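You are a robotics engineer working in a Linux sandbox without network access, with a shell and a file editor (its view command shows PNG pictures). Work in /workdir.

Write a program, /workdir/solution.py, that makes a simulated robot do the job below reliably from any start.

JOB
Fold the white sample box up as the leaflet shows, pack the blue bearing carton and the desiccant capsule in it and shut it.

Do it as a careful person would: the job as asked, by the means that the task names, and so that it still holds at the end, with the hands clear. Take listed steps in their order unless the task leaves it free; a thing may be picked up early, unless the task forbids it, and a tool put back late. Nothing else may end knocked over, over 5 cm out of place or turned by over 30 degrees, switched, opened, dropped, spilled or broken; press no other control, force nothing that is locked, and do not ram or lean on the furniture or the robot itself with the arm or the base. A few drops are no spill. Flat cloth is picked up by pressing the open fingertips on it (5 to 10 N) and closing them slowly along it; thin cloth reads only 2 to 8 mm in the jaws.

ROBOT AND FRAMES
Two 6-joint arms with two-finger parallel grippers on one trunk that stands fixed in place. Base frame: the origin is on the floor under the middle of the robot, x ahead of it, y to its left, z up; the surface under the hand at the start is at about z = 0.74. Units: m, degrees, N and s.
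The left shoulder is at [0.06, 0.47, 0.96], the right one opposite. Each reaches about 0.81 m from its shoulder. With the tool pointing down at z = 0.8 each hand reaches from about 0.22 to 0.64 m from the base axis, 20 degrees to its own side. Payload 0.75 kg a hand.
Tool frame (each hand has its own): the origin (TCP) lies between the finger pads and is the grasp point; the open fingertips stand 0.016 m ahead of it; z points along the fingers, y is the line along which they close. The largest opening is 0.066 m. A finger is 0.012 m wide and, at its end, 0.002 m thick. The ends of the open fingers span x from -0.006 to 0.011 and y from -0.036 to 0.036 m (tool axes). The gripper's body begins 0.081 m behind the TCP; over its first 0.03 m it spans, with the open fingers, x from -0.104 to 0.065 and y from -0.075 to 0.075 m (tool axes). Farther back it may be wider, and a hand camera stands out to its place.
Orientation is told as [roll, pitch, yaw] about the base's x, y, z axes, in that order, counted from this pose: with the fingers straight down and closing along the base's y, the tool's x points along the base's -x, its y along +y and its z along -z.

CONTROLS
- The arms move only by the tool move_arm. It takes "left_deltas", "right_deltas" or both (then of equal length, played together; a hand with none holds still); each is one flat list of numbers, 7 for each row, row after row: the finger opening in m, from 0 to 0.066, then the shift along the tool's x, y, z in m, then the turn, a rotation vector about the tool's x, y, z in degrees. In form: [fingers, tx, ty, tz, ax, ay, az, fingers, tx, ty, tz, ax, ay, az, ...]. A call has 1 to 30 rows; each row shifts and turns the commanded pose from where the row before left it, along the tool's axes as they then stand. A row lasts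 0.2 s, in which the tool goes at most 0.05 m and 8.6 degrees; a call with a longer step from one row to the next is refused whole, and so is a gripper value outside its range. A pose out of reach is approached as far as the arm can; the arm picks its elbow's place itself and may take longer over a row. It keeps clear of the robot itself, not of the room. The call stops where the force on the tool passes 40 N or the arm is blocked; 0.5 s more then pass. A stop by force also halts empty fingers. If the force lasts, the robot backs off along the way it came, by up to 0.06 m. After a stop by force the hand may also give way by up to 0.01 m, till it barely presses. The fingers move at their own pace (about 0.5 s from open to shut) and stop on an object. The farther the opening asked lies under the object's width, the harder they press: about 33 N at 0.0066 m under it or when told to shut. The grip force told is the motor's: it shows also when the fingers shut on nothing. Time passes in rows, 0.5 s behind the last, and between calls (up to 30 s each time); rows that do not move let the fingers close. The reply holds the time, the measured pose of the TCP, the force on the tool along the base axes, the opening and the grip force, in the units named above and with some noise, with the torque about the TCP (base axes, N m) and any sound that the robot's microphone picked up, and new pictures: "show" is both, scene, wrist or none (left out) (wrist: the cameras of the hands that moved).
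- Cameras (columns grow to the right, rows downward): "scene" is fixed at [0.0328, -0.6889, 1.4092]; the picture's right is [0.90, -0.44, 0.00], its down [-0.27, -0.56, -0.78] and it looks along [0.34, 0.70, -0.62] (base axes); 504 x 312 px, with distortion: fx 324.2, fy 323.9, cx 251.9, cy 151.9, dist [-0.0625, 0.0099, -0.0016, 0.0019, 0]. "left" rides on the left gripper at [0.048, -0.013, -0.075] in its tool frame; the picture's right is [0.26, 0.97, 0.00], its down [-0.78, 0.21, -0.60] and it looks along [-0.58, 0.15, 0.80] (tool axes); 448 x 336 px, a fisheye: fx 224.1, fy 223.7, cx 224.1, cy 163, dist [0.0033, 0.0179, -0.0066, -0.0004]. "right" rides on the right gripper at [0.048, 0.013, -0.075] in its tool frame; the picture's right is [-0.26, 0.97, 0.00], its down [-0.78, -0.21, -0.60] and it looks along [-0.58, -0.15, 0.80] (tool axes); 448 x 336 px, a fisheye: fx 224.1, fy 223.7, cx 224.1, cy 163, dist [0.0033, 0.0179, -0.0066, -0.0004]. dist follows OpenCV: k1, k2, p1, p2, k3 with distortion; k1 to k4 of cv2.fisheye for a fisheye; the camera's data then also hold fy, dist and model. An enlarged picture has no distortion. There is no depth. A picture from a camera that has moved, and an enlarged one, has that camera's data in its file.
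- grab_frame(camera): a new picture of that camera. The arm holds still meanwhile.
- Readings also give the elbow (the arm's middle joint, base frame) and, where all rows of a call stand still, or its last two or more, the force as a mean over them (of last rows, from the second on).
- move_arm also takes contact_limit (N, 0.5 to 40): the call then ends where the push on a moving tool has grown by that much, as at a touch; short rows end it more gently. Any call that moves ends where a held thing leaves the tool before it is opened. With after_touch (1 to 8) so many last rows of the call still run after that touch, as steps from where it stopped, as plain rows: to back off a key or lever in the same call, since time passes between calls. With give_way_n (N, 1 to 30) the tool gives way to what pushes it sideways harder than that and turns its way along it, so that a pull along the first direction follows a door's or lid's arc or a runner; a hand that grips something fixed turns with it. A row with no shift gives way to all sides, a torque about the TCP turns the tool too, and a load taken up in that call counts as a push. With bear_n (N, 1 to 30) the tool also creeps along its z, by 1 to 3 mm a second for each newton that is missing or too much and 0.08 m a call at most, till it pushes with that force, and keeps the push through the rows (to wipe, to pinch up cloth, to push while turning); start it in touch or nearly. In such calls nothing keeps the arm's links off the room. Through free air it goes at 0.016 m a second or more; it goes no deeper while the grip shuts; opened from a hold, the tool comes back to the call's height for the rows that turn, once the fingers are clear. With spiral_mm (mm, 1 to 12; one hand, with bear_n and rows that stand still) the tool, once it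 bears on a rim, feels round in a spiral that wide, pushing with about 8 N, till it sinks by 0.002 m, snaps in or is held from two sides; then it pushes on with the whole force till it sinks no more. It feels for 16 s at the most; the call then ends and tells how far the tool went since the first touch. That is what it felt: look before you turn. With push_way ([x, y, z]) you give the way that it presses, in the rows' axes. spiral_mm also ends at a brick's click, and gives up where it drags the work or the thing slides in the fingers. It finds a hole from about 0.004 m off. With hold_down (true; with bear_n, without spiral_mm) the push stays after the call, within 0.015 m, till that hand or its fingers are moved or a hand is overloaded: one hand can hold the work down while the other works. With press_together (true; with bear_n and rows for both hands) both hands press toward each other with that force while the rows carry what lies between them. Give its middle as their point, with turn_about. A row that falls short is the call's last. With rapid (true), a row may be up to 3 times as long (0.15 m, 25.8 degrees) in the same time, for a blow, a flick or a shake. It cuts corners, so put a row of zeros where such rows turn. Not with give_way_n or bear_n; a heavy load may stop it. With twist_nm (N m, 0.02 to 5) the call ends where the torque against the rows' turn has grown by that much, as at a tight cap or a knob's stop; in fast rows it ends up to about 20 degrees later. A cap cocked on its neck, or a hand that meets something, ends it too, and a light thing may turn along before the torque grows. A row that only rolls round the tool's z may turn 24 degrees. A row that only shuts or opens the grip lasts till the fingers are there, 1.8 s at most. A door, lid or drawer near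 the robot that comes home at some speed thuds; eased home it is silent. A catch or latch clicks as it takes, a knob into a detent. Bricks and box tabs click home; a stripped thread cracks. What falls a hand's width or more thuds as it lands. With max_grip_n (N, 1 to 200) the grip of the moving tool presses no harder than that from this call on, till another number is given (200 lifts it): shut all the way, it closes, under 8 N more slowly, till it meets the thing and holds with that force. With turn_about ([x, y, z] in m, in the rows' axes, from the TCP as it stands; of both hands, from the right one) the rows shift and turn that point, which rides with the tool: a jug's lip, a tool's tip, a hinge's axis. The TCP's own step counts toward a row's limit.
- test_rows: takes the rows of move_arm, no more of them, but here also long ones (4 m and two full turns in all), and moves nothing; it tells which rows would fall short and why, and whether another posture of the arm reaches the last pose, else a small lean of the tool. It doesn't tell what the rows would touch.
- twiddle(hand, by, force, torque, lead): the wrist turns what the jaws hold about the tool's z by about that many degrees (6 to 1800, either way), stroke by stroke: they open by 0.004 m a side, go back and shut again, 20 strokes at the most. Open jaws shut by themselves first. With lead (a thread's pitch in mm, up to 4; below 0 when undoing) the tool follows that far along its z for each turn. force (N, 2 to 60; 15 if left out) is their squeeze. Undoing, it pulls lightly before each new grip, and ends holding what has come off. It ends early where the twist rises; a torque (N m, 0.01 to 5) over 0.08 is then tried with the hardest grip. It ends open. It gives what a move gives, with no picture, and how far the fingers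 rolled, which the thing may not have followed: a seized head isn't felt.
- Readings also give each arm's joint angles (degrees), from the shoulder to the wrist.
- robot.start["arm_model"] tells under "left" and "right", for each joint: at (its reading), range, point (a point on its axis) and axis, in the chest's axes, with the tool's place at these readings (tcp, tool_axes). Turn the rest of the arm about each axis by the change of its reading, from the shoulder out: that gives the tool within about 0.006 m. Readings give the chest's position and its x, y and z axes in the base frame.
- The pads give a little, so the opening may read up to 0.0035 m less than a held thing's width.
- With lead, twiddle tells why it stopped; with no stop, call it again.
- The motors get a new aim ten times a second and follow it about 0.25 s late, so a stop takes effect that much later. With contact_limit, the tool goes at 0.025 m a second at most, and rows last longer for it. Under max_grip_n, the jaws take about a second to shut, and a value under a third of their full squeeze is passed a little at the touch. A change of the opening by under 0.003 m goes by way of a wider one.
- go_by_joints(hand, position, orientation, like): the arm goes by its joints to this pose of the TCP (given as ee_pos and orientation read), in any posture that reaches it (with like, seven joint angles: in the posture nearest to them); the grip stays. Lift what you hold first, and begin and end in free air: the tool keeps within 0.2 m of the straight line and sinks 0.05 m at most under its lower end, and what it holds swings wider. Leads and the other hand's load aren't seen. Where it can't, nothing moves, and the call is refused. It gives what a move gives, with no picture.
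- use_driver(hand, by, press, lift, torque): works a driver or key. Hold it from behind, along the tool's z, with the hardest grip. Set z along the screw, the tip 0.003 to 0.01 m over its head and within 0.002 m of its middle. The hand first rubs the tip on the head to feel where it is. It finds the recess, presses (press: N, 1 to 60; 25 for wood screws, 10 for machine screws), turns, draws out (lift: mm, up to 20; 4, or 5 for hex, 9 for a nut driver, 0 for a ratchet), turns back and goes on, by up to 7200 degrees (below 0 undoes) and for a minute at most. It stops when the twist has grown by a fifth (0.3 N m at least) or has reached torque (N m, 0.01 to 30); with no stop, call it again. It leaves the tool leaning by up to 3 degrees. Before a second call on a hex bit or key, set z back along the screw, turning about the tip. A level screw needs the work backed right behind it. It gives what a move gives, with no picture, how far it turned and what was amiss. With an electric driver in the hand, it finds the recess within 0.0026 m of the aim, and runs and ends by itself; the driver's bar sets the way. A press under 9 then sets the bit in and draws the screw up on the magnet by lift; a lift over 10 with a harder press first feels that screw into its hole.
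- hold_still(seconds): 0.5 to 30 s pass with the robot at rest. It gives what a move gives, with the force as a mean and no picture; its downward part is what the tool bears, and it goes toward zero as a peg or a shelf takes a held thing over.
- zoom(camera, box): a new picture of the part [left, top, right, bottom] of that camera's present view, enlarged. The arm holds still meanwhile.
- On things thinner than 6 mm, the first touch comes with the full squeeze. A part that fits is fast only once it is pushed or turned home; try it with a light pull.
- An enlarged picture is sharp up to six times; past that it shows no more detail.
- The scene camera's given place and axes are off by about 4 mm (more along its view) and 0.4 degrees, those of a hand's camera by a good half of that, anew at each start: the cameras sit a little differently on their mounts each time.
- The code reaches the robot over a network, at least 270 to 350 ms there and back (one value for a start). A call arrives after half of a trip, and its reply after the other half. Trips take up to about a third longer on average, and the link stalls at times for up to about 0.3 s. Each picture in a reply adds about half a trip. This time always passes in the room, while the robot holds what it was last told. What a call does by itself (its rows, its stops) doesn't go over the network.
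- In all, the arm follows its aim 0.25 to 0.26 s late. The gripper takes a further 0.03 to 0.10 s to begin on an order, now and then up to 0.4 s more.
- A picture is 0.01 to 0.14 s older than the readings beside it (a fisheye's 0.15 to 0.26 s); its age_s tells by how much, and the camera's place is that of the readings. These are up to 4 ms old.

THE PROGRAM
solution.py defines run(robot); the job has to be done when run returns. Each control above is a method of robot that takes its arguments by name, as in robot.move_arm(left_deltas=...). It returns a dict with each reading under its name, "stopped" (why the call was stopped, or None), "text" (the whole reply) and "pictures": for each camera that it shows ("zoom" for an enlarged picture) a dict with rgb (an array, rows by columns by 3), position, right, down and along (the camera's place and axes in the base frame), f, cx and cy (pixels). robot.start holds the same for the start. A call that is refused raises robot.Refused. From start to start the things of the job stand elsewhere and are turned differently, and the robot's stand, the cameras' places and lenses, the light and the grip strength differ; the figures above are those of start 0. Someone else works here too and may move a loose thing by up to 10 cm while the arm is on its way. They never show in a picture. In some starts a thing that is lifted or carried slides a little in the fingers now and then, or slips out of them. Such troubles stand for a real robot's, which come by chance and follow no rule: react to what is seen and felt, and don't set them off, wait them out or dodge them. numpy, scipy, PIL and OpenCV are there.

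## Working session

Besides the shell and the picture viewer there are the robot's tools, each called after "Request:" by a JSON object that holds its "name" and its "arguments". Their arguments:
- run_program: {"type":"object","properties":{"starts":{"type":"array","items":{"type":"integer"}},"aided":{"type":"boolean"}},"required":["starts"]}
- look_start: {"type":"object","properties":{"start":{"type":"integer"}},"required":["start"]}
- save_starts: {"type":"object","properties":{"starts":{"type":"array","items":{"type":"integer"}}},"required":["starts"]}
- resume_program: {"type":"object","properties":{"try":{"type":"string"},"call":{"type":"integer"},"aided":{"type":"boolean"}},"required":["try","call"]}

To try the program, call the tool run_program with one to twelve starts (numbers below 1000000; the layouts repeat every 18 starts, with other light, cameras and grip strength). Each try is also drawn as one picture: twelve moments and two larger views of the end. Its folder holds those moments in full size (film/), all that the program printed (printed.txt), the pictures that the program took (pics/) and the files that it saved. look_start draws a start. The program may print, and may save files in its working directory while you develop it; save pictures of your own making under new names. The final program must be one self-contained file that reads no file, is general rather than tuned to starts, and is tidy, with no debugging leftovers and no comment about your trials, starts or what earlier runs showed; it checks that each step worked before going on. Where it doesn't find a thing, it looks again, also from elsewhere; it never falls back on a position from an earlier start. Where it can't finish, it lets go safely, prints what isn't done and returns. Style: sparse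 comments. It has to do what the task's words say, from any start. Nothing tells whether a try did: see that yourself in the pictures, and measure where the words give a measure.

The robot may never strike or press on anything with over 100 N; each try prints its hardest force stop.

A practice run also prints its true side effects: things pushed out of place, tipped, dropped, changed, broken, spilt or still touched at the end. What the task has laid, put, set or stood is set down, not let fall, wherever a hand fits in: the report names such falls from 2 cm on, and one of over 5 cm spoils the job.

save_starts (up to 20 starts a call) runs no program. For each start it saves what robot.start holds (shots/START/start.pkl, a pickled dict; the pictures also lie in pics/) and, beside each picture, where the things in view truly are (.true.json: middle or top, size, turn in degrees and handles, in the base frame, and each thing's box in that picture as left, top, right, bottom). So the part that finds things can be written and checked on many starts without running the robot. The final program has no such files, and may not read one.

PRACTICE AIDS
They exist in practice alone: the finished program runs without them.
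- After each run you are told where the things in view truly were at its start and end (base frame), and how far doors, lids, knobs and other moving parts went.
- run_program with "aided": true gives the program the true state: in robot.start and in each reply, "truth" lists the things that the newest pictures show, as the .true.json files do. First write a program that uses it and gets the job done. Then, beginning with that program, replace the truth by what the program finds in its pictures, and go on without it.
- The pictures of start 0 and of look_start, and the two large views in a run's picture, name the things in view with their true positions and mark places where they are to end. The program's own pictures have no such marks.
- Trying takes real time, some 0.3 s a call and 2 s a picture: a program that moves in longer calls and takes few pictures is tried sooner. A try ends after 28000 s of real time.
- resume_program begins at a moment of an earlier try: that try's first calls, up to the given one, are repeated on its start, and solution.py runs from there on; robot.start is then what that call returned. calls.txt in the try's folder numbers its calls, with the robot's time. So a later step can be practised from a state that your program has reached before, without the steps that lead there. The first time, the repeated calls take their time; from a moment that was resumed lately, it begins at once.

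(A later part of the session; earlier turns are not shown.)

```bash
cd /workdir; cat src/20_model.py src/40_robot.py src/35_hand.py
```

```text
# ---------------------------------------------------------------- the blank
# Box frame: origin on the table under the middle of the floor panel, y toward the rolled front wall,
# x toward the "far" side wall. Outlines are in mm, anticlockwise.

HALF = 1.4 * MM


def mirrored(points):
    return [(-x, y) for x, y in points[::-1]]


def both_halves(points):
    return points + mirrored(points)


def make_panels():
    """name: (parent, point on the hinge, hinge axis, outline)"""
    panels = {
        "floor": (None, (0, 0), (1, 0), both_halves([(76.5, -81.6), (76.5, 81.6)])),
        "front": ("floor", (0, 81.6), (1, 0), both_halves([(76.5, 81.6), (77.8, 87.7), (77.8, 131.7), (73.6, 131.7)])),
        "top": ("front", (0, 130.7), (1, 0), both_halves([(73.6, 131.7), (73.5, 137.4)])),
        "inner": ("top", (0, 137.4), (1, 0), both_halves(
            [(73.5, 137.4), (70.7, 185.9), (59.7, 185.9), (57.5, 188.9), (26.6, 188.9), (24.2, 185.9)])),
        "back": ("floor", (0, -81.6), (-1, 0), both_halves([(72.4, -131.2), (76.2, -131.2), (76.2, -81.6)])),
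        "lid": ("back", (0, -130.7), (-1, 0), both_halves(
            [(67, -284.6), (72.4, -284.6), (72.4, -277.5), (72.4, -137.5), (72.4, -131.2)])),
        "flap": ("lid", (0, -283.6), (-1, 0), both_halves([(55.1, -324.7), (67, -284.6)])),
    }
    for side, s in (("far", 1), ("near", -1)):
        flip = list if s > 0 else mirrored
        panels[side] = ("floor", (76.5 * s, 0), (0, -s), flip(
            [(76.5, -79), (80.2, -79), (123.3, -79), (125.2, -79), (125.2, 79), (123.3, 79), (80.2, 79), (76.5, 79)]))
        panels[side + " front ear"] = (side, (0, 78.2), (1, 0), flip(
            [(80.2, 79), (123.3, 79), (123.3, 119.5), (113.4, 139.3), (80.2, 139.3)]))
        panels[side + " back ear"] = (side, (0, -78.2), (-1, 0), flip(
            [(80.2, -134.2), (113.3, -134.2), (123.3, -114.3), (123.3, -79), (80.2, -79)]))
        panels[side + " wing"] = ("lid", (71.9 * s, 0), (0, -s), flip(
            [(72.4, -277.5), (112.6, -261), (112.6, -181.8), (104.9, -166.2), (96.7, -153.5), (88, -144),
             (80, -138.7), (72.4, -137.5)]))
    return {name: (parent, vec(*pivot, 0) * MM, vec(*axis, 0), np.array(outline) * MM)
            for name, (parent, pivot, axis, outline) in panels.items()}


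PANELS = make_panels()
NAMES = list(PANELS)
HINGES = NAMES[1:]
SLOTS = [np.array([(a, 73.7), (a, 78.7), (b, 78.7), (b, 73.7)]) * MM for a, b in ((23.5, 60.6), (-60.6, -23.5))]


def within(outline, p):
    return cv2.pointPolygonTest((outline / MM).astype(np.float32), (float(p[0] / MM), float(p[1] / MM)), False) > 0


def sample_edges(step=4 * MM):
    """Points along all outlines: panel, place, outward normal, and the panel across a crease (-1 at a cut)."""
    found = []
    for k, name in enumerate(NAMES):
        for outline in [PANELS[name][3]] + (SLOTS if name == "floor" else []):
            for a, b in zip(outline, np.roll(outline, -1, 0)):
                length = np.linalg.norm(b - a)
                if length < 7 * MM:
                    continue
                along = (b - a) / length
                out = vec(along[1], -along[0])
                n = max(1, int((length - 3 * MM) / step))
                for s in (np.arange(n) + 0.5) / n * (length - 3 * MM) + 1.5 * MM:
                    p = a + s * along
                    across = [j for j, m in enumerate(NAMES) if j != k and within(PANELS[m][3], p + out * 0.6 * MM)]
                    found.append((k, [*p, 0], [*out, 0], across[0] if across else -1))
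    return [np.array(column) for column in zip(*found)]


EDGE_PANEL, EDGE_POINT, EDGE_OUT, EDGE_ACROSS = sample_edges()


class Box:
    """Place of the box on the table and the angle of each crease (degrees)."""

    def __init__(self, x=0.0, y=0.0, yaw=0.0, angles=None):
        self.x, self.y, self.yaw = x, y, yaw
        self.angles = dict.fromkeys(HINGES, 0.0) | (angles or {})

    def copy(self, angles=None):
        return Box(self.x, self.y, self.yaw, self.angles | (angles or {}))

    @property
    def R(self):
        return rz(self.yaw)

    def at(self, x, y, z):
        """A point given in mm in the box frame, in the base frame."""
        return vec(self.x, self.y, TABLE) + self.R @ vec(x, y, z) * MM

    def local(self, p):
        return self.R.T @ (p - vec(self.x, self.y, TABLE)) / MM

    def frames(self):
        """For each panel, what carries a point of the flat blank's mid-plane to the base frame."""
        frames = {"floor": (self.R, vec(self.x, self.y, TABLE + HALF))}
        for name in HINGES:
            parent, pivot, axis, _ = PANELS[name]
            R, t = frames[parent]
            turn = rotation(axis * self.angles[name] * DEG)
            frames[name] = (R @ turn, t + R @ (pivot - turn @ pivot))
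        return frames


# ---------------------------------------------------------------- moving the arms

PLAY = vec(0.08, 0.7, 0.45, 0.15, 0.25, 0.22) * DEG
SAG = vec(0, 0.28, 0.08, 0.25, 0, -0.05) * DEG
STIFFNESS = vec(45, 230, 200, 12, 37, 10)


class Pose:
    """Where the point between the fingertips is to be, the tool's axes, the opening and the push (N)."""

    def __init__(self, p, R, gap, force=(0, 0, 0)):
        self.p, self.R, self.gap, self.force = np.array(p, float), R, gap, np.array(force, float)

    def but(self, **changes):
        return Pose(**(vars(self) | changes))

    def shifted(self, d):
        return self.but(p=self.p + d)

    def toward(self, other, t):
        return Pose(self.p + (other.p - self.p) * t, rotation(rotvec(other.R @ self.R.T) * t) @ self.R,
                    other.gap, self.force + (other.force - self.force) * t)


class Arm:
    """Turns true poses into rows, allowing for the readings' offsets and the joints' play and softness."""

    def __init__(self, hand, calibration, reply):
        self.hand, self.calibration = hand, calibration
        self.read(reply)
        self.sag = SAG.copy()
        self.resync()

    def read(self, reply):
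        h = self.hand
        self.told = (np.array(reply[h + "_ee_pos"]),
                     Rot.from_euler("xyz", reply[h + "_orientation"], degrees=True).as_matrix() @ DOWN)
        self.q = inverse(h, *self.told)
        self.gap, self.force = reply[h + "_finger_gap"], np.array(reply[h + "_ft_force"])

    def resync(self, commanded=None):
        self.commanded = commanded or self.told
        self.lag = np.zeros(6)
        self.wanted = self.q
        self.goal = self.pose

    @property
    def pose(self):
        p, R = forward(self.hand, self.q + self.calibration.offsets(self.hand))[:2]
        return Pose(p + R @ TIP, R, self.gap)

    def joints(self, pose):
        return inverse(self.hand, pose.p - pose.R @ TIP, pose.R) - self.calibration.offsets(self.hand)

    def reaches(self, pose):
        return in_range(self.joints(pose))

    def row(self, pose):
        q = self.joints(pose)
        self.lag = np.clip(self.lag + 3 * (q - self.wanted), -PLAY, PLAY)
        _, _, axes, points = forward(self.hand, q)
        give = np.cross(axes, pose.p - points) @ pose.force / STIFFNESS
        p, R = forward(self.hand, q + self.lag - self.sag + give)[:2]
        p0, R0 = self.commanded
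        shift, turn = R0.T @ (p - p0), rotvec(R0.T @ R)
        scale = min(1.0, 0.048 / (np.linalg.norm(shift) + 1e-9), 8.4 * DEG / (np.linalg.norm(turn) + 1e-9))
        shift, turn = shift * scale, turn * scale
        self.commanded, self.wanted, self.goal = (p0 + R0 @ shift, R0 @ rotation(turn)), q, pose
        return [float(v) for v in (np.clip(pose.gap, 0, OPEN), *shift, *turn / DEG)]

    def learn(self):
        """After a move through free air: takes up a share of what the joints fell short by."""
        self.sag += 0.4 * np.clip(self.q - self.wanted, -0.6 * DEG, 0.6 * DEG)


class Rig:
    def __init__(self, robot):
        self.robot = robot
        self.calibration = Calibration()
        self.arms = {h: Arm(h, self.calibration, robot.start) for h in HANDS}
        self.left, self.right = self.arms["left"], self.arms["right"]
        self.clicks = 0

    def take(self, reply):
        self.clicks += str(reply.get("heard")).count("click")
        for arm in self.arms.values():
            arm.read(reply)
        return reply

    def move(self, step=30.0, turn=7.0, rest=0, free=False, grip=None, carrying=False, **paths):
        """Takes each named hand through its poses, by at most step mm and turn degrees a row."""
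        paths = {h: path if isinstance(path, list) else [path] for h, path in paths.items()}
        plan, last = [], {h: self.arms[h].goal for h in paths}
        for k in range(max(map(len, paths.values()))):
            legs = {h: (last[h], path[min(k, len(path) - 1)]) for h, path in paths.items()}
            n = int(np.ceil(max(max(np.linalg.norm(b.p - a.p) / MM / step, np.linalg.norm(b.force - a.force) / 4,
                                    np.linalg.norm(rotvec(b.R @ a.R.T)) / DEG / turn, 0.5)
                                for a, b in legs.values()) - 1e-6))
            plan += [{h: a.toward(b, (i + 1) / n) for h, (a, b) in legs.items()} for i in range(n)]
            last = plan[-1]
        plan += [last] * rest
        for poses in plan:
            for h, pose in poses.items():
                if not self.arms[h].reaches(pose):
                    raise Trouble(f"the {h} hand cannot reach {pose.p.round(3)}")
        while plan:
            plan = plan[self.play(plan[:30], grip, carrying):]
        if free:
            for h in paths:
                self.arms[h].learn()

    def play(self, plan, grip, carrying):
        """One call to the robot; gives the number of rows that were done."""
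        goals = {h: arm.goal for h, arm in self.arms.items()}
        call = {h + "_deltas": sum((self.arms[h].row(poses[h]) for poses in plan), []) for h in plan[0]}
        reply = self.take(self.robot.move_arm(**call, **({"max_grip_n": grip} if grip else {})))
        stopped = reply["stopped"]
        if stopped:
            for arm in self.arms.values():
                arm.resync()
            if carrying or "left the tool" not in stopped:
                raise Trouble(stopped)
            # Card that eases off the fingers counts as a lost hold, and the stop takes the push off both hands.
            row = re.search(r"row (\d+)", stopped)
            done = int(np.clip(int(row[1]), 1, len(plan))) if row else len(plan)
            self.move(step=5, **(goals | plan[done - 1]))
            return done
        for h in plan[0]:
            if f"{h} hand out of reach" in reply["text"]:
                self.arms[h].resync(forward(h, self.arms[h].q - self.arms[h].sag)[:2])
                raise Trouble(f"the {h} hand fell short")
        return len(plan)

    def view(self, camera, window=None):
        """A new picture, or an enlarged part of it, with its camera where the calibration puts it."""
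        if window is None:
            view = View(self.robot.grab_frame(camera=camera)["pictures"][camera])
        else:
            view = View(self.robot.zoom(camera=camera, box=[int(v) for v in window])["pictures"]["zoom"])
        if camera in HANDS:
            view.hand, view.q = camera, self.arms[camera].q
        view.arms = [part for h, arm in self.arms.items()
                     for part in arm_parts(h, arm.q + self.calibration.offsets(h), arm.gap)]
        return self.calibration.place(view)

# ---------------------------------------------------------------- the shape of the arms

def block(x0, x1, y0, y1, z0, z1):
    return np.array([(x, y, z) for x in (x0, x1) for y in (y0, y1) for z in (z0, z1)], float)


FINGER = np.array([(x, y, z) for z, xs, ys in ((16, (-1, 8.8), (0, 2.5)), (-41, (-24, 24), (4, 25)),
                                               (-51, (-25, 25), (4.5, 25.5))) for x in xs for y in ys])
FINGER_ROOT = block(-20, 20, 5, 25.5, -81, -51)
BODY = [np.r_[block(-20, 20, -76, 76, -104, -76), block(-34, 34, -20, 20, -104, -98)],
        block(-24, 24, -22, 22, -160, -104),
        block(-24, 24, -32, 32, -225, -160),
        np.r_[block(-107, -100, -22, 22, -122, -95), block(-70, -62, -22, 22, -138, -113)],
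        block(-70, -24, -12, 12, -138, -122)]
LENS = block(38, 64, -13, 13, -92, -66)


def hand_parts(hand, gap):
    """Convex pieces of a hand in its tool frame; the first two are the fingers."""
    sides = [(part + EY * gap / MM / 2) * vec(1, s, 1) for part in (FINGER, FINGER_ROOT) for s in (1, -1)]
    return [part * MM for part in sides + BODY + [LENS + EY * (13 if hand == "right" else -13)]]


def arm_parts(hand, q, gap):
    p, R, axes, points = forward(hand, q)
    parts = [part @ R.T + p for part in hand_parts(hand, gap)]
    for a, b in ((points[2], points[3]), (points[1], points[2])):
        along = unit(b - a)
        frame = np.array([along, axes[1], np.cross(along, axes[1])])
        parts.append(block(-0.03, np.linalg.norm(b - a) + 0.02, -0.04, 0.04, -0.035, 0.035) @ frame + a)
    return parts
```

```bash
cd /workdir; cat my/dev.py my/e3.py my/e4.py my/after.sh my/tail.sh build.py
```

```text
# dev helpers (appended by build.py in practice only)
import pickle, os, glob, time, sys
np.set_printoptions(suppress=True, precision=3, linewidth=200)
TRUTH={'front':'front wall','top':'wall top','inner':'inner wall','back':'back wall','lid':'lid','flap':'lid flap','far':'left side','near':'right side','far front ear':'left front ear','near front ear':'right front ear','far back ear':'left back ear','near back ear':'right back ear','far wing':'left lid wing','near wing':'right lid wing'}
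SHORT={'front':'F','top':'T','inner':'I','back':'B','lid':'L','flap':'Fl','far':'far','near':'near','far front ear':'fFE','near front ear':'nFE','far back ear':'fBE','near back ear':'nBE','far wing':'fW','near wing':'nW'}
class Spy:
    def __init__(s, robot, n0=0):
        s.r=robot; s.start=robot.start; s.Refused=robot.Refused; s.n=n0; s.truth={}; s.fresh={}; s.seen={}; s.clock=0; s.pics=[]; s.note(robot.start)
    def note(s, r):
        s.clock=r.get('clock',s.clock)
        if r.get('truth'):
            s.fresh={t['name']:t for t in r['truth']}; s.truth.update(s.fresh); s.seen.update(s.fresh)
    def __getattr__(s, name):
        f=getattr(s.r,name)
        def g(**k):
            if name=='move_arm': s.seen={}
            r=f(**k); s.n+=1; s.note(r); s.last=r
            if not MOCK and name=='move_arm' and JOB.box:
                try:
                    rig=JOB.rig; out=''
                    for h in HANDS:
                        a=copy.copy(rig.arms[h]); a.read(r); b=JOB.box
                        out+=f" |{h[0]}{'*' if h+'_deltas' in k else ' '}{b.local(a.pose.p).round()} e{(b.R.T@(a.pose.p-a.goal.p)/MM).round()} g{a.gap/MM:.0f} F{(b.R.T@a.force).round()}".replace('. ',' ').replace('.]',']').replace('  ',' ')
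                    fr=[f.name for f in __import__('traceback').extract_stack()[:-1] if f.filename.endswith('solution.py') and f.name not in('move','play','_mv','run','experiment','<lambda>','achieve','bend','whole','g')]
                    open('log.txt','a').write(f"{'>'.join(fr[-2:])} {say_truth(s) if s.truth else s.n}{out} {r.get('stopped') or ''}\n")
                    open('text.txt','a').write(f"--- {s.n}\n{r.get('text','')[:1500]}\n")
                except Exception as e: open('log.txt','a').write(f'{s.n} {e!r}\n')
            for key in r:
                if 'sound' in key or 'heard' in key or 'short' in key or 'click' in key: print('   ##',key,r[key] if not isinstance(r[key],dict) else '')
            return r
        return g
def true_box(spy):
    T=spy.truth; b=T['white sample box']; yaw=wrap((b['yaw']-180)*DEG)
    est=[]
    for n,full in TRUTH.items():
        t=spy.fresh.get('white sample box '+full)
        if t and n in('front','back','top','inner','lid','flap','far','near'):
            a=PANELS[n][2]; est.append(wrap(np.arctan2(t['axis'][1],t['axis'][0])-np.arctan2(a[1],a[0])-yaw))
    if est: yaw+=np.clip(np.mean(est),-.5*DEG,.5*DEG)
    return Box(b['centre'][0],b['centre'][1],yaw,{n:T['white sample box '+f]['now'] for n,f in TRUTH.items() if 'white sample box '+f in T})
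def say_truth(spy):
    b=true_box(spy); t=spy.truth['white sample box']
    return f"[{spy.n}|{spy.clock:.0f}s] box {b.x:.3f} {b.y:.3f} z{t['centre'][2]:.3f} {b.yaw/DEG:.1f} tilt{t['tilt']} "+' '.join(f"{SHORT[n]}={a:.0f}"+('' if 'white sample box '+TRUTH[n] in spy.fresh else '?') for n,a in b.angles.items() if abs(a)>=1)
def save(job,name):
    spy=job.rig.robot; job.rig.robot=None
    pickle.dump((spy.n,spy.truth,dump(job)),open(f'ck_{name}.pkl','wb')); job.rig.robot=spy
    open('log.txt','a').write(f'CHECKPOINT {name} call {spy.n}\n')
def dump(o,memo=None):
    memo={} if memo is None else memo
    if isinstance(o,(list,tuple)): return type(o)(dump(v,memo) for v in o)
    if isinstance(o,dict): return {k:dump(v,memo) for k,v in o.items()}
    if type(o).__name__ in globals() and hasattr(o,'__dict__') and not callable(o):
        if id(o) not in memo:
            memo[id(o)]=d={'__class__':type(o).__name__}; d.update({k:dump(v,memo) for k,v in vars(o).items() if not(type(o).__name__=='View' and isinstance(v,np.ndarray) and v.size>5000)})
        return memo[id(o)]
    return o
def undump(o,memo):
    if isinstance(o,(list,tuple)): return type(o)(undump(v,memo) for v in o)
    if isinstance(o,dict):
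        if '__class__' not in o: return {k:undump(v,memo) for k,v in o.items()}
        if id(o) not in memo:
            c=globals()[o['__class__']]; memo[id(o)]=x=c.__new__(c); x.__dict__.update({k:undump(v,memo) for k,v in o.items() if k!='__class__'})
        return memo[id(o)]
    return o
def load(robot,run,name):
    here=os.getcwd().split('_')[-1] if 'start' in os.getcwd() else 'start'+os.environ.get('START','*')
    n,truth,d=pickle.load(open(glob.glob(f'/workdir/runs/{run}_{here}/ck_{name}.pkl')[0],'rb'))
    job=undump(d,{}); job.rig.robot=Spy(robot,n); job.rig.robot.truth=truth|job.rig.robot.truth
    return job
def snap(job,label,cams=(),zoom=True):
    spy=job.rig.robot; k=len(spy.pics)
    if zoom:
        v=job.scene; c=job.box.at(0,0,30); u=v.project(c); r=0.21*v.focal[0]/np.linalg.norm(c-v.p)
        b=np.clip([u[0]-r,u[1]-r*.62,u[0]+r,u[1]+r*.62],0,[503,311,503,311])
        p=spy.zoom(camera='scene',box=[int(x) for x in b])['pictures']['zoom']; spy.pics.append((label,p['rgb']))
    for c in cams: spy.pics.append((label,spy.grab_frame(camera=c)['pictures'][c]['rgb']))
def tips(job):
    out=''
    for h,a in job.rig.arms.items():
        out+=f" {h[0]}:{job.box.local(a.pose.p).round(1)} e{(job.box.R.T@(a.pose.p-a.goal.p)/MM).round(1)} g{a.gap/MM:.1f} F{(job.box.R.T@a.force).round()}"
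    return out
def sheet(spy,cols=4):
    if not spy.pics: return
    ims=spy.pics[-16:]; rows=(len(ims)+cols-1)//cols; M=np.zeros((rows*313,cols*450,3),np.uint8)
    for k,(l,im) in enumerate(ims):
        s=min(450/im.shape[1],313/im.shape[0]); im=cv2.resize(im[...,::-1],None,fx=s,fy=s,interpolation=cv2.INTER_AREA)[:313,:450]; r,c=divmod(k,cols)
        M[r*313:r*313+im.shape[0],c*450:c*450+im.shape[1]]=im; cv2.putText(M,l,(c*450+3,r*313+15),0,0.55,(0,0,255),2)
    cv2.imwrite('sheet.png',M); cv2.imwrite('/workdir/my/sheet.png',M)
def run(robot):
    import traceback
    global SPY
    SPY=None
    try: experiment(robot)
    except Exception: print(' < '.join(f'{f.name}:{f.lineno}' for f in traceback.extract_tb(sys.exc_info()[2])[::-1]),repr(sys.exc_info()[1])[:400])
    if SPY: sheet(SPY)
MOCK=False
def resume(robot,run,name):
    global SPY,JOB
    JOB=job=load(robot,run,name); SPY=job.rig.robot
    return job,job.rig,job.box
def finger(p,R,gap,s,force=(0,0,0)):
    return Pose(p-R[:,1]*s*gap/2,R,gap,force)
def fing(job,h):
    a=job.rig.arms[h]; P=a.pose; b=job.box; z=b.R.T@P.R[:,2]
    return f"{h[0]}+{b.local(P.p+P.R[:,1]*a.gap/2).round(1)} -{b.local(P.p-P.R[:,1]*a.gap/2).round(1)} lean{(np.arcsin(z[:2])/DEG).round(1)} g{a.gap/MM:.1f} F{(b.R.T@a.force).round()}"
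def close_up(job,label,h,s=0,r=45):
    spy=job.rig.robot; gap=job.rig.arms[h].gap; sy=1 if h=='right' else -1
    d=TIP+EY*s*gap/2-vec(.048,.013*sy,-.075); c=np.array([[-.26*sy,.97,0],[-.78,-.21*sy,-.6],[-.58,-.15*sy,.8]])@d
    u=c[:2]/np.hypot(*c[:2])*np.arctan2(np.hypot(*c[:2]),c[2])*224+(224,163)
    p=spy.zoom(camera=h,box=[int(x) for x in (u[0]-r,u[1]-r*.7,u[0]+r,u[1]+r*.7)])['pictures']['zoom']; spy.pics.append((label,p['rgb']))
    print(label,say_truth(spy) if spy.truth else '','\n   ',fing(job,h))
def ang(job,*names):
    spy=job.rig.robot
    return ' '.join(f"{SHORT[n]}={spy.truth['white sample box '+TRUTH[n]]['now']}"+('' if 'white sample box '+TRUTH[n] in spy.fresh else '?') for n in names)


USE_TRUTH={'box':True,'items':True}
FULL={'carton':'blue bearing carton','capsule':'desiccant capsule'}
def truth_box(job):
    t=true_box(job.rig.robot); R,d=getattr(job,'offset',(0,vec(0,0)))
    return Box(*((rz(R)@vec(t.x,t.y,0))[:2]+d),t.yaw+R,t.angles)
def truth_item(job,name):
    t=job.rig.robot.truth.get(FULL[name])
    if t is None: return None
    R,d=getattr(job,'offset',(0,vec(0,0)))
    return vec(*((rz(R)@vec(*t['centre']))[:2]+d),t['yaw']*DEG+R)
def pack_view(v): return {k:x for k,x in vars(v).items() if k in 'rgb size focal centre model dist told_p told_R p R hand q arms'.split()}
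def record(kind,views,**k):
    if MOCK or not SPY.truth: return
    n=len(glob.glob('look_*.pkl'))
    pickle.dump(dict(kind=kind,call=SPY.n,views=[pack_view(v) for v in views],truth=vars(truth_box(JOB)),fresh=list(SPY.seen),
        items={m:truth_item(JOB,m) for m in FULL},held={h:bool(a.goal.force.any()) for h,a in JOB.rig.arms.items()},**k),open(f'look_{n:03d}.pkl','wb'))
def log(t): open('log.txt','a').write(t+'\n')
OWN={n:globals().get(n) for n in ('track','find_blank','locate_item','spot_item','bare_table')}
def track(box,views,hinges,*a,**k):
    record('track',views,prior=vars(box),hinges=hinges)
    if MOCK: return box
    if USE_TRUTH['box']:
        return truth_box(JOB)
    r=OWN['track'](box,views,hinges,*a,**k); b=r[0] if isinstance(r,tuple) else r
    if b is None: log('^track None')
    else:
        t=truth_box(JOB) if SPY.truth else Box()
        if SPY.truth: log(f'^err {(b.x-t.x)/MM:.1f} {(b.y-t.y)/MM:.1f} {(b.yaw-t.yaw)/DEG:.1f} '+' '.join(f'{SHORT[n]}:{b.angles[n]-t.angles[n]:.0f}' for n in HINGES if abs(b.angles[n]-t.angles[n])>2.5))
        else: log(f'^seen {b.x:.3f} {b.y:.3f} {b.yaw/DEG:.1f} '+' '.join(f'{SHORT[n]}={b.angles[n]:.0f}' for n in HINGES if abs(b.angles[n])>2))
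    return r
def find_blank(views,*a):
    record('blank',views)
    if MOCK and JOB.box: return JOB.box
    return true_box(SPY) if USE_TRUTH['box'] or MOCK else OWN['find_blank'](views,*a)
def locate_item(name,view,near,*a):
    record('locate',[view],name=name,near=near)
    if MOCK: return near
    r=truth_item(JOB,name) if USE_TRUTH['items'] else OWN['locate_item'](name,view,near,*a)
    log(f'^locate {name} {r} true {truth_item(JOB,name)}'); return r
def spot_item(name,views,*a):
    if name=='carton': record('spot',views)
    if MOCK: return MOCK_ITEMS.get(name,truth_item(JOB,name))
    r=truth_item(JOB,name) if USE_TRUTH['items'] else OWN['spot_item'](name,views,*a)
    log(f'^spot {name} {r} true {truth_item(JOB,name)}'); return r
def bare_table(*a): return True if USE_TRUTH['items'] or MOCK else OWN['bare_table'](*a)
MOCK_ITEMS={}
def surveyed(job):
    if not SPY.truth or MOCK: return
    t=true_box(SPY); b=job.box; R=b.yaw-t.yaw; job.offset=(R,vec(b.x,b.y)-(rz(R)@vec(t.x,t.y,0))[:2])
    log(f'^offset {(b.x-t.x)/MM:.1f} {(b.y-t.y)/MM:.1f} {R/DEG:.1f} tips {len(job.rig.calibration.tips)}')
Job.surveyed=surveyed
def note(job,label,cams=None):
    if cams is not None: snap(job,label,[c for c in cams if c!='scene'],'scene' in cams)
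    log(f'^{label}')
Folder.note=note
def whole(robot,run=None,after=None,until=None):
    global SPY,JOB
    if run: job=resume(robot,run,after)[0]
    else: SPY=Spy(robot); JOB=job=Job(SPY)
    steps=job.steps(); names=[n for n,_ in steps]
    for n,f in steps[names.index(after)+1 if run else 0:names.index(until)+1 if until else None]:
        f(); save(job,n)
    print('DONE')
def experiment(robot):
    job,rig,box=resume(robot,'078','front')
    job.roll_front()
    def pose(gap,z,f=0): return job.at((0,83.5-max(gap,10)/2,z),aim(0),gap,force=(0,0,-f))
    job.move('left',[pose(gap,14+above) for gap,above in ((30,8),(25,4),(20,2),(15,0),(0,0))],step=3,rest=2)
    z=job.box.local(rig.left.pose.p)[2]
    save(job,'pinched')
    for f in (10,14,18,22,26):
        job.move('left',pose(0,z,f),rest=2); job.note(f'{f} clicks {rig.clicks}')
    for g in (4,7):
        job.move('left',pose(g,z,20),rest=3); job.note(f'g{g} clicks {rig.clicks}')
    z=job.box.local(rig.left.pose.p)[2]
    job.move('left',[pose(7,z),pose(16,z)],rest=2); job.note('open')
def experiment(robot):
    whole(robot,'078','front')
#!/bin/bash
# one line per finished step of the newest N runs
for d in $(ls -dt runs/* | head -${1:-1} | tac); do echo == $d; grep -v '^\^\(sight\|spot\|locate\|hooked\|over\|72\)' $d/log.txt | python3 -c "
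import sys,re
last='';extra=''
for l in sys.stdin:
    l=l.strip()
    if l.startswith('^after') or l.startswith('CHECK') or l.startswith('^offset'):
        t=re.sub(r' \|l.*','',last); t=re.sub(r' z0\.74[0-3]| tilt0|^[a-z_>]* |box |\|\d+s','',t)
        t=re.sub(r' F=(88|89|90)\?? T=(88|89|90|91)\?? I=(88|89|90|91)\??| [fn][FB]E=(88|89|90)\??| (far|near)=(88|89|90)\??| \w+=-?[12]\??(?= |$)','',t)
        print(l.replace('^after ','') if not l.startswith('^after') else t+' < '+l[7:],extra); extra=''
    elif l.startswith('^err') or l.startswith('^track') or l.startswith('^seen'): extra+=' '+l[1:]
    elif not l.startswith('^'):
        last=l
        if 'stopped' in l: extra+=' STOP:'+l.split()[0]+l.split()[1][:4]+(' force' if 'force' in l else ' lost' if 'left the' in l else ' ?')
"; done
#!/bin/bash
# calls whose caller matches a pattern, newest run: tail.sh PATTERN [N] [dir]
d=${3:-$(ls -dt runs/* | head -1)}
tr '\n' '~' < $d/log.txt | sed 's/~\^/ ^/g' | tr '~' '\n' | grep -E "^[a-z_>]*($1) " | head -${2:-20} | sed -E 's/ z0\.74[0-3]| tilt0|box |\|[0-9]+s//g; s/ [a-zA-Z]+=-?[01]\?? / /g; s/ [a-zA-Z]+=-?[01]\?? / /g; s/ F=(88|89|90)\?? T=(88|89|90|91)\?? I=(88|89|90|91)\??//; s/ [fn][FB]E=(88|89|90|-[0-9]+)\??//g; s/ (far|near)=(88|89|90)\??//g; s/\[ +/[/g; s/  +/ /g; s/^[a-z_]*>//; s/stopped in (row [0-9]+)[^:]*: (the [a-z]+).*/STOP \1 \2/; s/ \|[lr] \[[^|]*F\[[^]]*\]//' | cut -c1-200
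import sys,glob
s=''.join(open(f).read() for f in sorted(glob.glob('/workdir/src/*.py')))
if len(sys.argv)>1:
    s+='\n'+open('/workdir/my/dev.py').read()+'\n'+open(sys.argv[1]).read()
open('/workdir/solution.py','w').write(s.rstrip()+'\n')
compile(s,'solution.py','exec')
```

```bash
cd /workdir; cat src/30_cam.py; sed -n 1,107p src/10_kin.py
```

```text
# ---------------------------------------------------------------- cameras

class View:
    """A picture with its lens and the camera's pose (columns of R: right, down, along)."""

    def __init__(self, picture):
        self.rgb = np.asarray(picture["rgb"])
        self.size = vec(self.rgb.shape[1], self.rgb.shape[0])
        self.focal = vec(picture["f"], picture.get("fy", picture["f"]))
        self.centre = vec(picture["cx"], picture["cy"])
        self.model, self.dist = picture.get("model"), picture.get("dist")
        self.told_p = np.array(picture["position"], float)
        self.told_R = Rot.from_matrix(np.array([picture[k] for k in ("right", "down", "along")]).T).as_matrix()
        self.p, self.R = self.told_p, self.told_R
        self.hand = self.q = None
        self.white = cv2.GaussianBlur(self.rgb.min(2).astype(np.float32), (0, 0), 0.6)

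    def lens(self, c):
        x, y, z = c[..., 0], c[..., 1], c[..., 2]
        if self.model == "fisheye":
            r = np.hypot(x, y) + 1e-12
            t = np.minimum(np.arctan2(r, z), 1.5)
            k, t2 = self.dist, t * t
            s = t * (1 + t2 * (k[0] + t2 * (k[1] + t2 * (k[2] + t2 * k[3])))) / r
            a, b = x * s, y * s
        else:
            z = np.maximum(z, 1e-3)
            a, b = x / z, y / z
            if self.dist is not None:
                k1, k2, p1, p2, k3 = self.dist
                r2 = np.minimum(a * a + b * b, 2.0)
                g = 1 + r2 * (k1 + r2 * (k2 + r2 * k3))
                a, b = (a * g + 2 * p1 * a * b + p2 * (r2 + 2 * a * a),
                        b * g + p1 * (r2 + 2 * b * b) + 2 * p2 * a * b)
        return np.stack([a, b], -1) * self.focal + self.centre

    def project(self, points):
        return self.lens((points - self.p) @ self.R)

    def rays(self, pixels):
        d = (np.asarray(pixels, float).reshape(-1, 2) - self.centre) / self.focal
        if self.model == "fisheye":
            r = np.hypot(d[:, 0], d[:, 1]) + 1e-12
            t, k = r.copy(), self.dist
            for _ in range(8):
                t2 = t * t
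                t = r / (1 + t2 * (k[0] + t2 * (k[1] + t2 * (k[2] + t2 * k[3]))))
            c = np.c_[d * (np.sin(t) / r)[:, None], np.cos(t)]
        else:
            if self.dist is not None:
                d = cv2.undistortPoints(d[:, None], np.eye(3), np.asarray(self.dist, float))[:, 0]
            c = np.c_[d, np.ones(len(d))]
        return c @ self.R.T

    def on_plane(self, pixels, z):
        d = self.rays(pixels)
        return self.p + d * ((z - self.p[2]) / np.minimum(d[:, 2], -1e-3))[:, None]

    def shows(self, pixels, margin=3):
        ok = np.all((pixels > margin) & (pixels < self.size - 1 - margin), -1)
        if self.model == "fisheye":
            ok &= np.linalg.norm((pixels - self.centre) / self.focal, axis=-1) < 1.03
        return ok

    def sample(self, pixels, image=None):
        image = self.white if image is None else image
        return map_coordinates(image, [pixels[..., 1], pixels[..., 0]], order=1, mode="nearest")


def image_normals(view, points, along, outward):
    pixels = view.project(points)
    t = view.project(points + along * 1e-4) - pixels
    n = np.stack([t[:, 1], -t[:, 0]], 1) / (np.linalg.norm(t, axis=1)[:, None] + 1e-12)
    return pixels, n * np.where(((view.project(points + outward * 1e-4) - pixels) * n).sum(1) < 0, -1, 1)[:, None]


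def steepest_fall(view, pixels, normals, reach):
    """Along each normal: offset of the steepest fall in whiteness, and the values before and behind it."""
    steps = np.arange(-reach - 3, reach + 3.01, 0.5)
    line = pixels[:, None] + steps[None, :, None] * normals[:, None]
    value = view.sample(line)
    fall = value[:, :-4] - value[:, 4:]
    i, k = np.arange(len(pixels)), fall[:, 4:-4].argmax(1) + 4
    a, b, c = fall[i, k - 1], fall[i, k], fall[i, k + 1]
    offset = steps[k + 2] + 0.5 * np.clip(0.5 * (a - c) / np.minimum(a - 2 * b + c, -1e-6), -1, 1)
    ok = view.shows(line[:, 0]) & view.shows(line[:, -1]) & (b >= a) & (b >= c)
    return offset, value[i, k - 1], value[i, k + 7], b * ok


def jacobian(f, x, steps):
    base = f(x)
    return base, np.stack([(f(x + np.eye(len(x))[k] * s) - base) / s for k, s in enumerate(steps)], -1)


def flat_outline(box):
    cut = EDGE_ACROSS < 0
    R, t = box.frames()["floor"]
    return (EDGE_POINT[cut] + EZ * HALF) @ R.T + t, EDGE_OUT[cut] @ R.T


def outline_score(view, white, inner, outer):
    """How well bright card inside and darker table outside bear out an outline, given in camera axes."""
    a, b = view.lens(inner), view.lens(outer)
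    ok = view.shows(a) & view.shows(b)
    a, b = [np.clip(np.rint(u), 0, view.size - 1).astype(int) for u in (a, b)]
    card, table = white[a[..., 1], a[..., 0]], white[b[..., 1], b[..., 0]]
    return (np.clip(card - table, -20, 40) * (ok & (table > 0.25 * card))).sum(-1)


def locate_camera(view, box, spread):
    """Moves the view's pose onto the flat blank's outline; gives the information matrix of the fit, or None."""
    points, out = flat_outline(box)
    white = cv2.GaussianBlur(view.white, (0, 0), 1.5)
    inner, outer = [(points[::4] + out[::4] * d - view.p) @ view.R for d in (-6 * MM, 6 * MM)]
    grid, rolls = np.arange(-spread, spread + 0.1, 0.6), np.arange(-spread, spread + 0.1, 2.0)
    turns = Rot.from_rotvec(np.stack(np.meshgrid(grid, grid, rolls), -1).reshape(-1, 3) * DEG).as_matrix()
    view.R = view.R @ turns[outline_score(view, white, inner @ turns, outer @ turns).argmax()]
    p0, R0 = view.p, view.R
    weak = np.diag(1 / vec(*[0.03] * 3, *[0.2] * 3) ** 2)
    for reach in (8, 6, 4, 3, 2, 2, 2):
        pixels, normals = image_normals(view, points, np.cross(EZ, out), out)
        offset, card, table, fall = steepest_fall(view, pixels, normals, reach)
        ok = (fall > 12) & (table > 0.22 * card) & (card > 110)
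        if ok.sum() < 80:
            return None
        P, n = points[ok], normals[ok]
        _, J = jacobian(lambda x: (view.lens((P - view.p - x[:3]) @ rotation(x[3:]) @ view.R) * n).sum(1),
                        np.zeros(6), [1e-5] * 6)
        x, r = np.zeros(6), offset[ok]
        drift = np.r_[view.p - p0, rotvec(view.R @ R0.T)]
        for _ in range(6):
            w = 1 / (1 + ((r - J @ x) / max(0.4, reach / 5)) ** 2)
            info = (J.T * w) @ J
            x = np.linalg.solve(info + weak, (J.T * w) @ r - weak @ drift)
        view.p, view.R = view.p + x[:3], rotation(x[3:]) @ view.R
    return info if (np.abs(r - J @ x) < 0.6).sum() > max(80, 0.7 * len(r)) else None


def finger_outline(gap):
    """Points on the outline of the fingers' ends as the hand's camera sees it: place, direction, outward side."""
    lines = (((-0.8, 0, 16), (1, 0, 0), (0, -1, 0), np.linspace(2, 7.7, 8)),
             ((-0.8, 0, 16), (-0.352, 0.094, -1), (-1, -1, 0), np.linspace(3, 20, 10)),
             ((8.9, 2.7, 16), (0.205, 0.417, -1), (1, 0, 1), np.linspace(3, 20, 10)))
    found = [(((vec(*a) + vec(*d) * t) * MM + EY * gap / 2) * m, unit(d) * m, unit(out) * m)
             for m in (vec(1, 1, 1), vec(1, -1, 1)) for a, d, out, ts in lines for t in ts]
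    return [np.array(column) for column in zip(*found)]


def locate_fingers(view):
    """Where the point between the open fingertips lies in the axes of the hand's camera, or None."""
    p, R = forward(view.hand, view.q)[:2]
    eye = copy.copy(view)
    eye.p, eye.R = R.T @ (view.told_p - p), R.T @ view.told_R
    eye.white = 255 - cv2.GaussianBlur(view.rgb.max(2).astype(np.float32), (0, 0), 0.6)
    points, along, out = finger_outline(OPEN)
    normals = image_normals(eye, points, along, out)[1]
    grid = np.stack(np.meshgrid(*[np.arange(-9, 9.1) * MM] * 3), -1).reshape(-1, 3)
    u = eye.lens((points - eye.p - grid[:, None]) @ eye.R)
    eye.p = eye.p + grid[np.clip(eye.sample(u - 2 * normals) - eye.sample(u + 2 * normals), -10, 40).sum(1).argmax()]
    for reach in (3, 2, 2):
        offset, _, _, fall = steepest_fall(eye, eye.project(points), normals, reach)
        _, J = jacobian(lambda x: (eye.lens((points - eye.p - x) @ eye.R) * normals).sum(1), np.zeros(3), [1e-5] * 3)
        w = (fall > 15) / (1 + (offset / reach * 2) ** 2)
        eye.p = eye.p + np.linalg.solve((J.T * w) @ J + np.eye(3), (J.T * w) @ offset)
    return (TIP - eye.p) @ eye.R if ((fall > 15) & (np.abs(offset) < 0.6)).sum() >= 46 else None


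class Calibration:
    """Offsets of the joints' readings and of the cameras' mounts, fitted to sightings of the flat blank."""

    ARM_PRIOR = np.r_[vec(1.5, 1, 1, 3, 2.5, 3) * DEG, [2.5 * MM] * 3, [0.3 * DEG] * 3]
    PRIOR = np.r_[ARM_PRIOR, ARM_PRIOR, [7 * MM] * 3, [0.5 * DEG] * 3]
    FLOOR = np.diag(np.r_[[0.3 * MM] * 3, [0.04 * DEG] * 3] ** 2)

    def __init__(self):
        self.x = np.zeros(30)
        self.sightings, self.tips = [], []

    def part(self, hand, x=None):
        x = self.x if x is None else x
        return {"left": x[:12], "right": x[12:24], None: x[24:]}[hand]

    def offsets(self, hand):
        return self.part(hand)[:6]

    def camera(self, view, x=None):
        c = self.part(view.hand, x)
        if view.hand is None:
            return view.told_p + c[:3], rotation(c[3:]) @ view.told_R
        p0, R0 = forward(view.hand, view.q)[:2]
        p, R = forward(view.hand, view.q + c[:6])[:2]
        return p + R @ (R0.T @ (view.told_p - p0) + c[6:9]), R @ rotation(c[9:]) @ R0.T @ view.told_R

    def place(self, view):
        view.p, view.R = self.camera(view)
        return view

    def add(self, view, box, info):
        """Takes in a camera pose found against the box, and corrects the offsets and the box."""
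        weight = np.linalg.cholesky(np.linalg.inv(np.linalg.inv(info + np.eye(6)) * 0.5 ** 2 + self.FLOOR)).T
        turn = np.kron(np.eye(2), box.R)
        self.sightings.append((view, box.local(view.p) * MM, box.R.T @ view.R, weight @ turn))
        tip = locate_fingers(view) if view.hand else None
        if tip is not None:
            self.tips.append((view, tip))
        x = np.r_[self.x, box.x, box.y, box.yaw]
        for _ in range(3):
            r, J = jacobian(self.misfit, x, [1e-6] * 33)
            x = x - np.linalg.lstsq(J, r, rcond=None)[0]
        self.x, (box.x, box.y, box.yaw) = x[:30], x[30:]
        return np.abs(self.misfit(x)[-6:]).max()

    def misfit(self, x):
        box, out = Box(*x[30:]), [x[:30] / self.PRIOR]
        for view, tip in self.tips:
            p, R = self.camera(view, x[:30])
            tcp, axes = forward(view.hand, view.q + self.part(view.hand, x[:30])[:6])[:2]
            out.append(((tcp + axes @ TIP - p) @ R - tip) / (0.5 * MM))
        for view, seen_p, seen_R, weight in self.sightings:
            p, R = self.camera(view, x[:30])
            turn = cv2.Rodrigues(box.R.T @ R @ seen_R.T)[0][:, 0]
            out.append(weight @ np.r_[box.local(p) * MM - seen_p, turn])
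        return np.concatenate(out)


"""Fold the sample box as its leaflet shows, pack the carton and the capsule, and shut it."""
import copy
import re

import cv2
import numpy as np
from scipy.ndimage import map_coordinates
from scipy.spatial.transform import Rotation as Rot

MM = 0.001
DEG = np.pi / 180
TABLE = 0.74
PLATE_EDGE, PLATE_TOP = 0.18, 0.833
OPEN = 0.066
HANDS = ("left", "right")
TIP = np.array([3.8, 0, 16.0]) * MM
EX, EY, EZ = np.eye(3)


class Trouble(Exception):
    pass


# ---------------------------------------------------------------- geometry

def vec(*v):
    return np.array(v, float)


def unit(v):
    return np.asarray(v, float) / (np.linalg.norm(v) + 1e-12)


def rx(a):
    c, s = np.cos(a), np.sin(a)
    return np.array([[1, 0, 0], [0, c, -s], [0, s, c]])


def ry(a):
    c, s = np.cos(a), np.sin(a)
    return np.array([[c, 0, s], [0, 1, 0], [-s, 0, c]])


def rz(a):
    c, s = np.cos(a), np.sin(a)
    return np.array([[c, -s, 0], [s, c, 0], [0, 0, 1]])


def rotation(v):
    return cv2.Rodrigues(np.asarray(v, float))[0]


def rotvec(R):
    return Rot.from_matrix(R).as_rotvec()


def wrap(a, period=2 * np.pi):
    return (a + period / 2) % period - period / 2


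DOWN = np.diag([-1.0, 1.0, -1.0])


def aim(yaw, lean_x=0.0, lean_y=0.0):
    """Tool axes: turned by yaw, the fingers then swung toward +x and +y (all in degrees)."""
    return rotation(vec(lean_y, -lean_x, 0) * DEG) @ rz(yaw * DEG) @ DOWN


# ---------------------------------------------------------------- arm kinematics

UPPER, FORE, WRIST = np.hypot(0.06, 0.3), 0.3, 0.2
UPPER_BEND = np.arctan2(0.06, 0.3)
LINK_TO_TOOL = np.array([[0, 0, 1.0], [0, 1, 0], [-1, 0, 0]])
SHOULDER = {"left": vec(0.06, 0.47, 0.96), "right": vec(0.06, -0.47, 0.96)}
JOINT_RANGE = np.array([[-170, 170], [-100, 66], [17, 174], [-170, 170], [6, 122], [-170, 170]]) * DEG


def forward(hand, q):
    """TCP, tool axes, and the axis and a point of each joint."""
    A = rz(q[0])
    shoulder = SHOULDER[hand]
    elbow = shoulder + (A @ ry(q[1] + UPPER_BEND))[:, 2] * UPPER
    B = A @ ry(q[1] + q[2] - np.pi / 2)
    wrist = elbow + B[:, 0] * FORE
    C = B @ rx(q[3])
    D = C @ ry(q[4])
    axes = np.array([A[:, 2], A[:, 1], A[:, 1], B[:, 0], C[:, 1], D[:, 0]])
    points = np.array([shoulder, shoulder, elbow, wrist, wrist, wrist])
    return wrist + D[:, 0] * WRIST, D @ rx(q[5]) @ LINK_TO_TOOL, axes, points


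def inverse(hand, p, R):
    """Joint angles with the elbow up; the arm is stretched toward a pose that is too far."""
    d = p - R[:, 2] * WRIST - SHOULDER[hand]
    heading, out = np.arctan2(d[1], d[0]), np.hypot(d[0], d[1])
    span = np.clip(np.hypot(out, d[2]), 0.05, UPPER + FORE - 1e-6)
    lift = np.arctan2(out, d[2]) - np.arccos((UPPER ** 2 + span ** 2 - FORE ** 2) / (2 * UPPER * span)) - UPPER_BEND
    bend = np.pi - np.arccos((UPPER ** 2 + FORE ** 2 - span ** 2) / (2 * UPPER * FORE)) + UPPER_BEND
    M = (rz(heading) @ ry(lift + bend - np.pi / 2)).T @ R @ LINK_TO_TOOL.T
    return vec(heading, lift, bend, np.arctan2(M[1, 0], -M[2, 0]), np.arccos(np.clip(M[0, 0], -1, 1)),
               np.arctan2(M[0, 1], M[0, 2]))


def in_range(q):
    return bool(np.all(q >= JOINT_RANGE[:, 0]) and np.all(q <= JOINT_RANGE[:, 1]))
```

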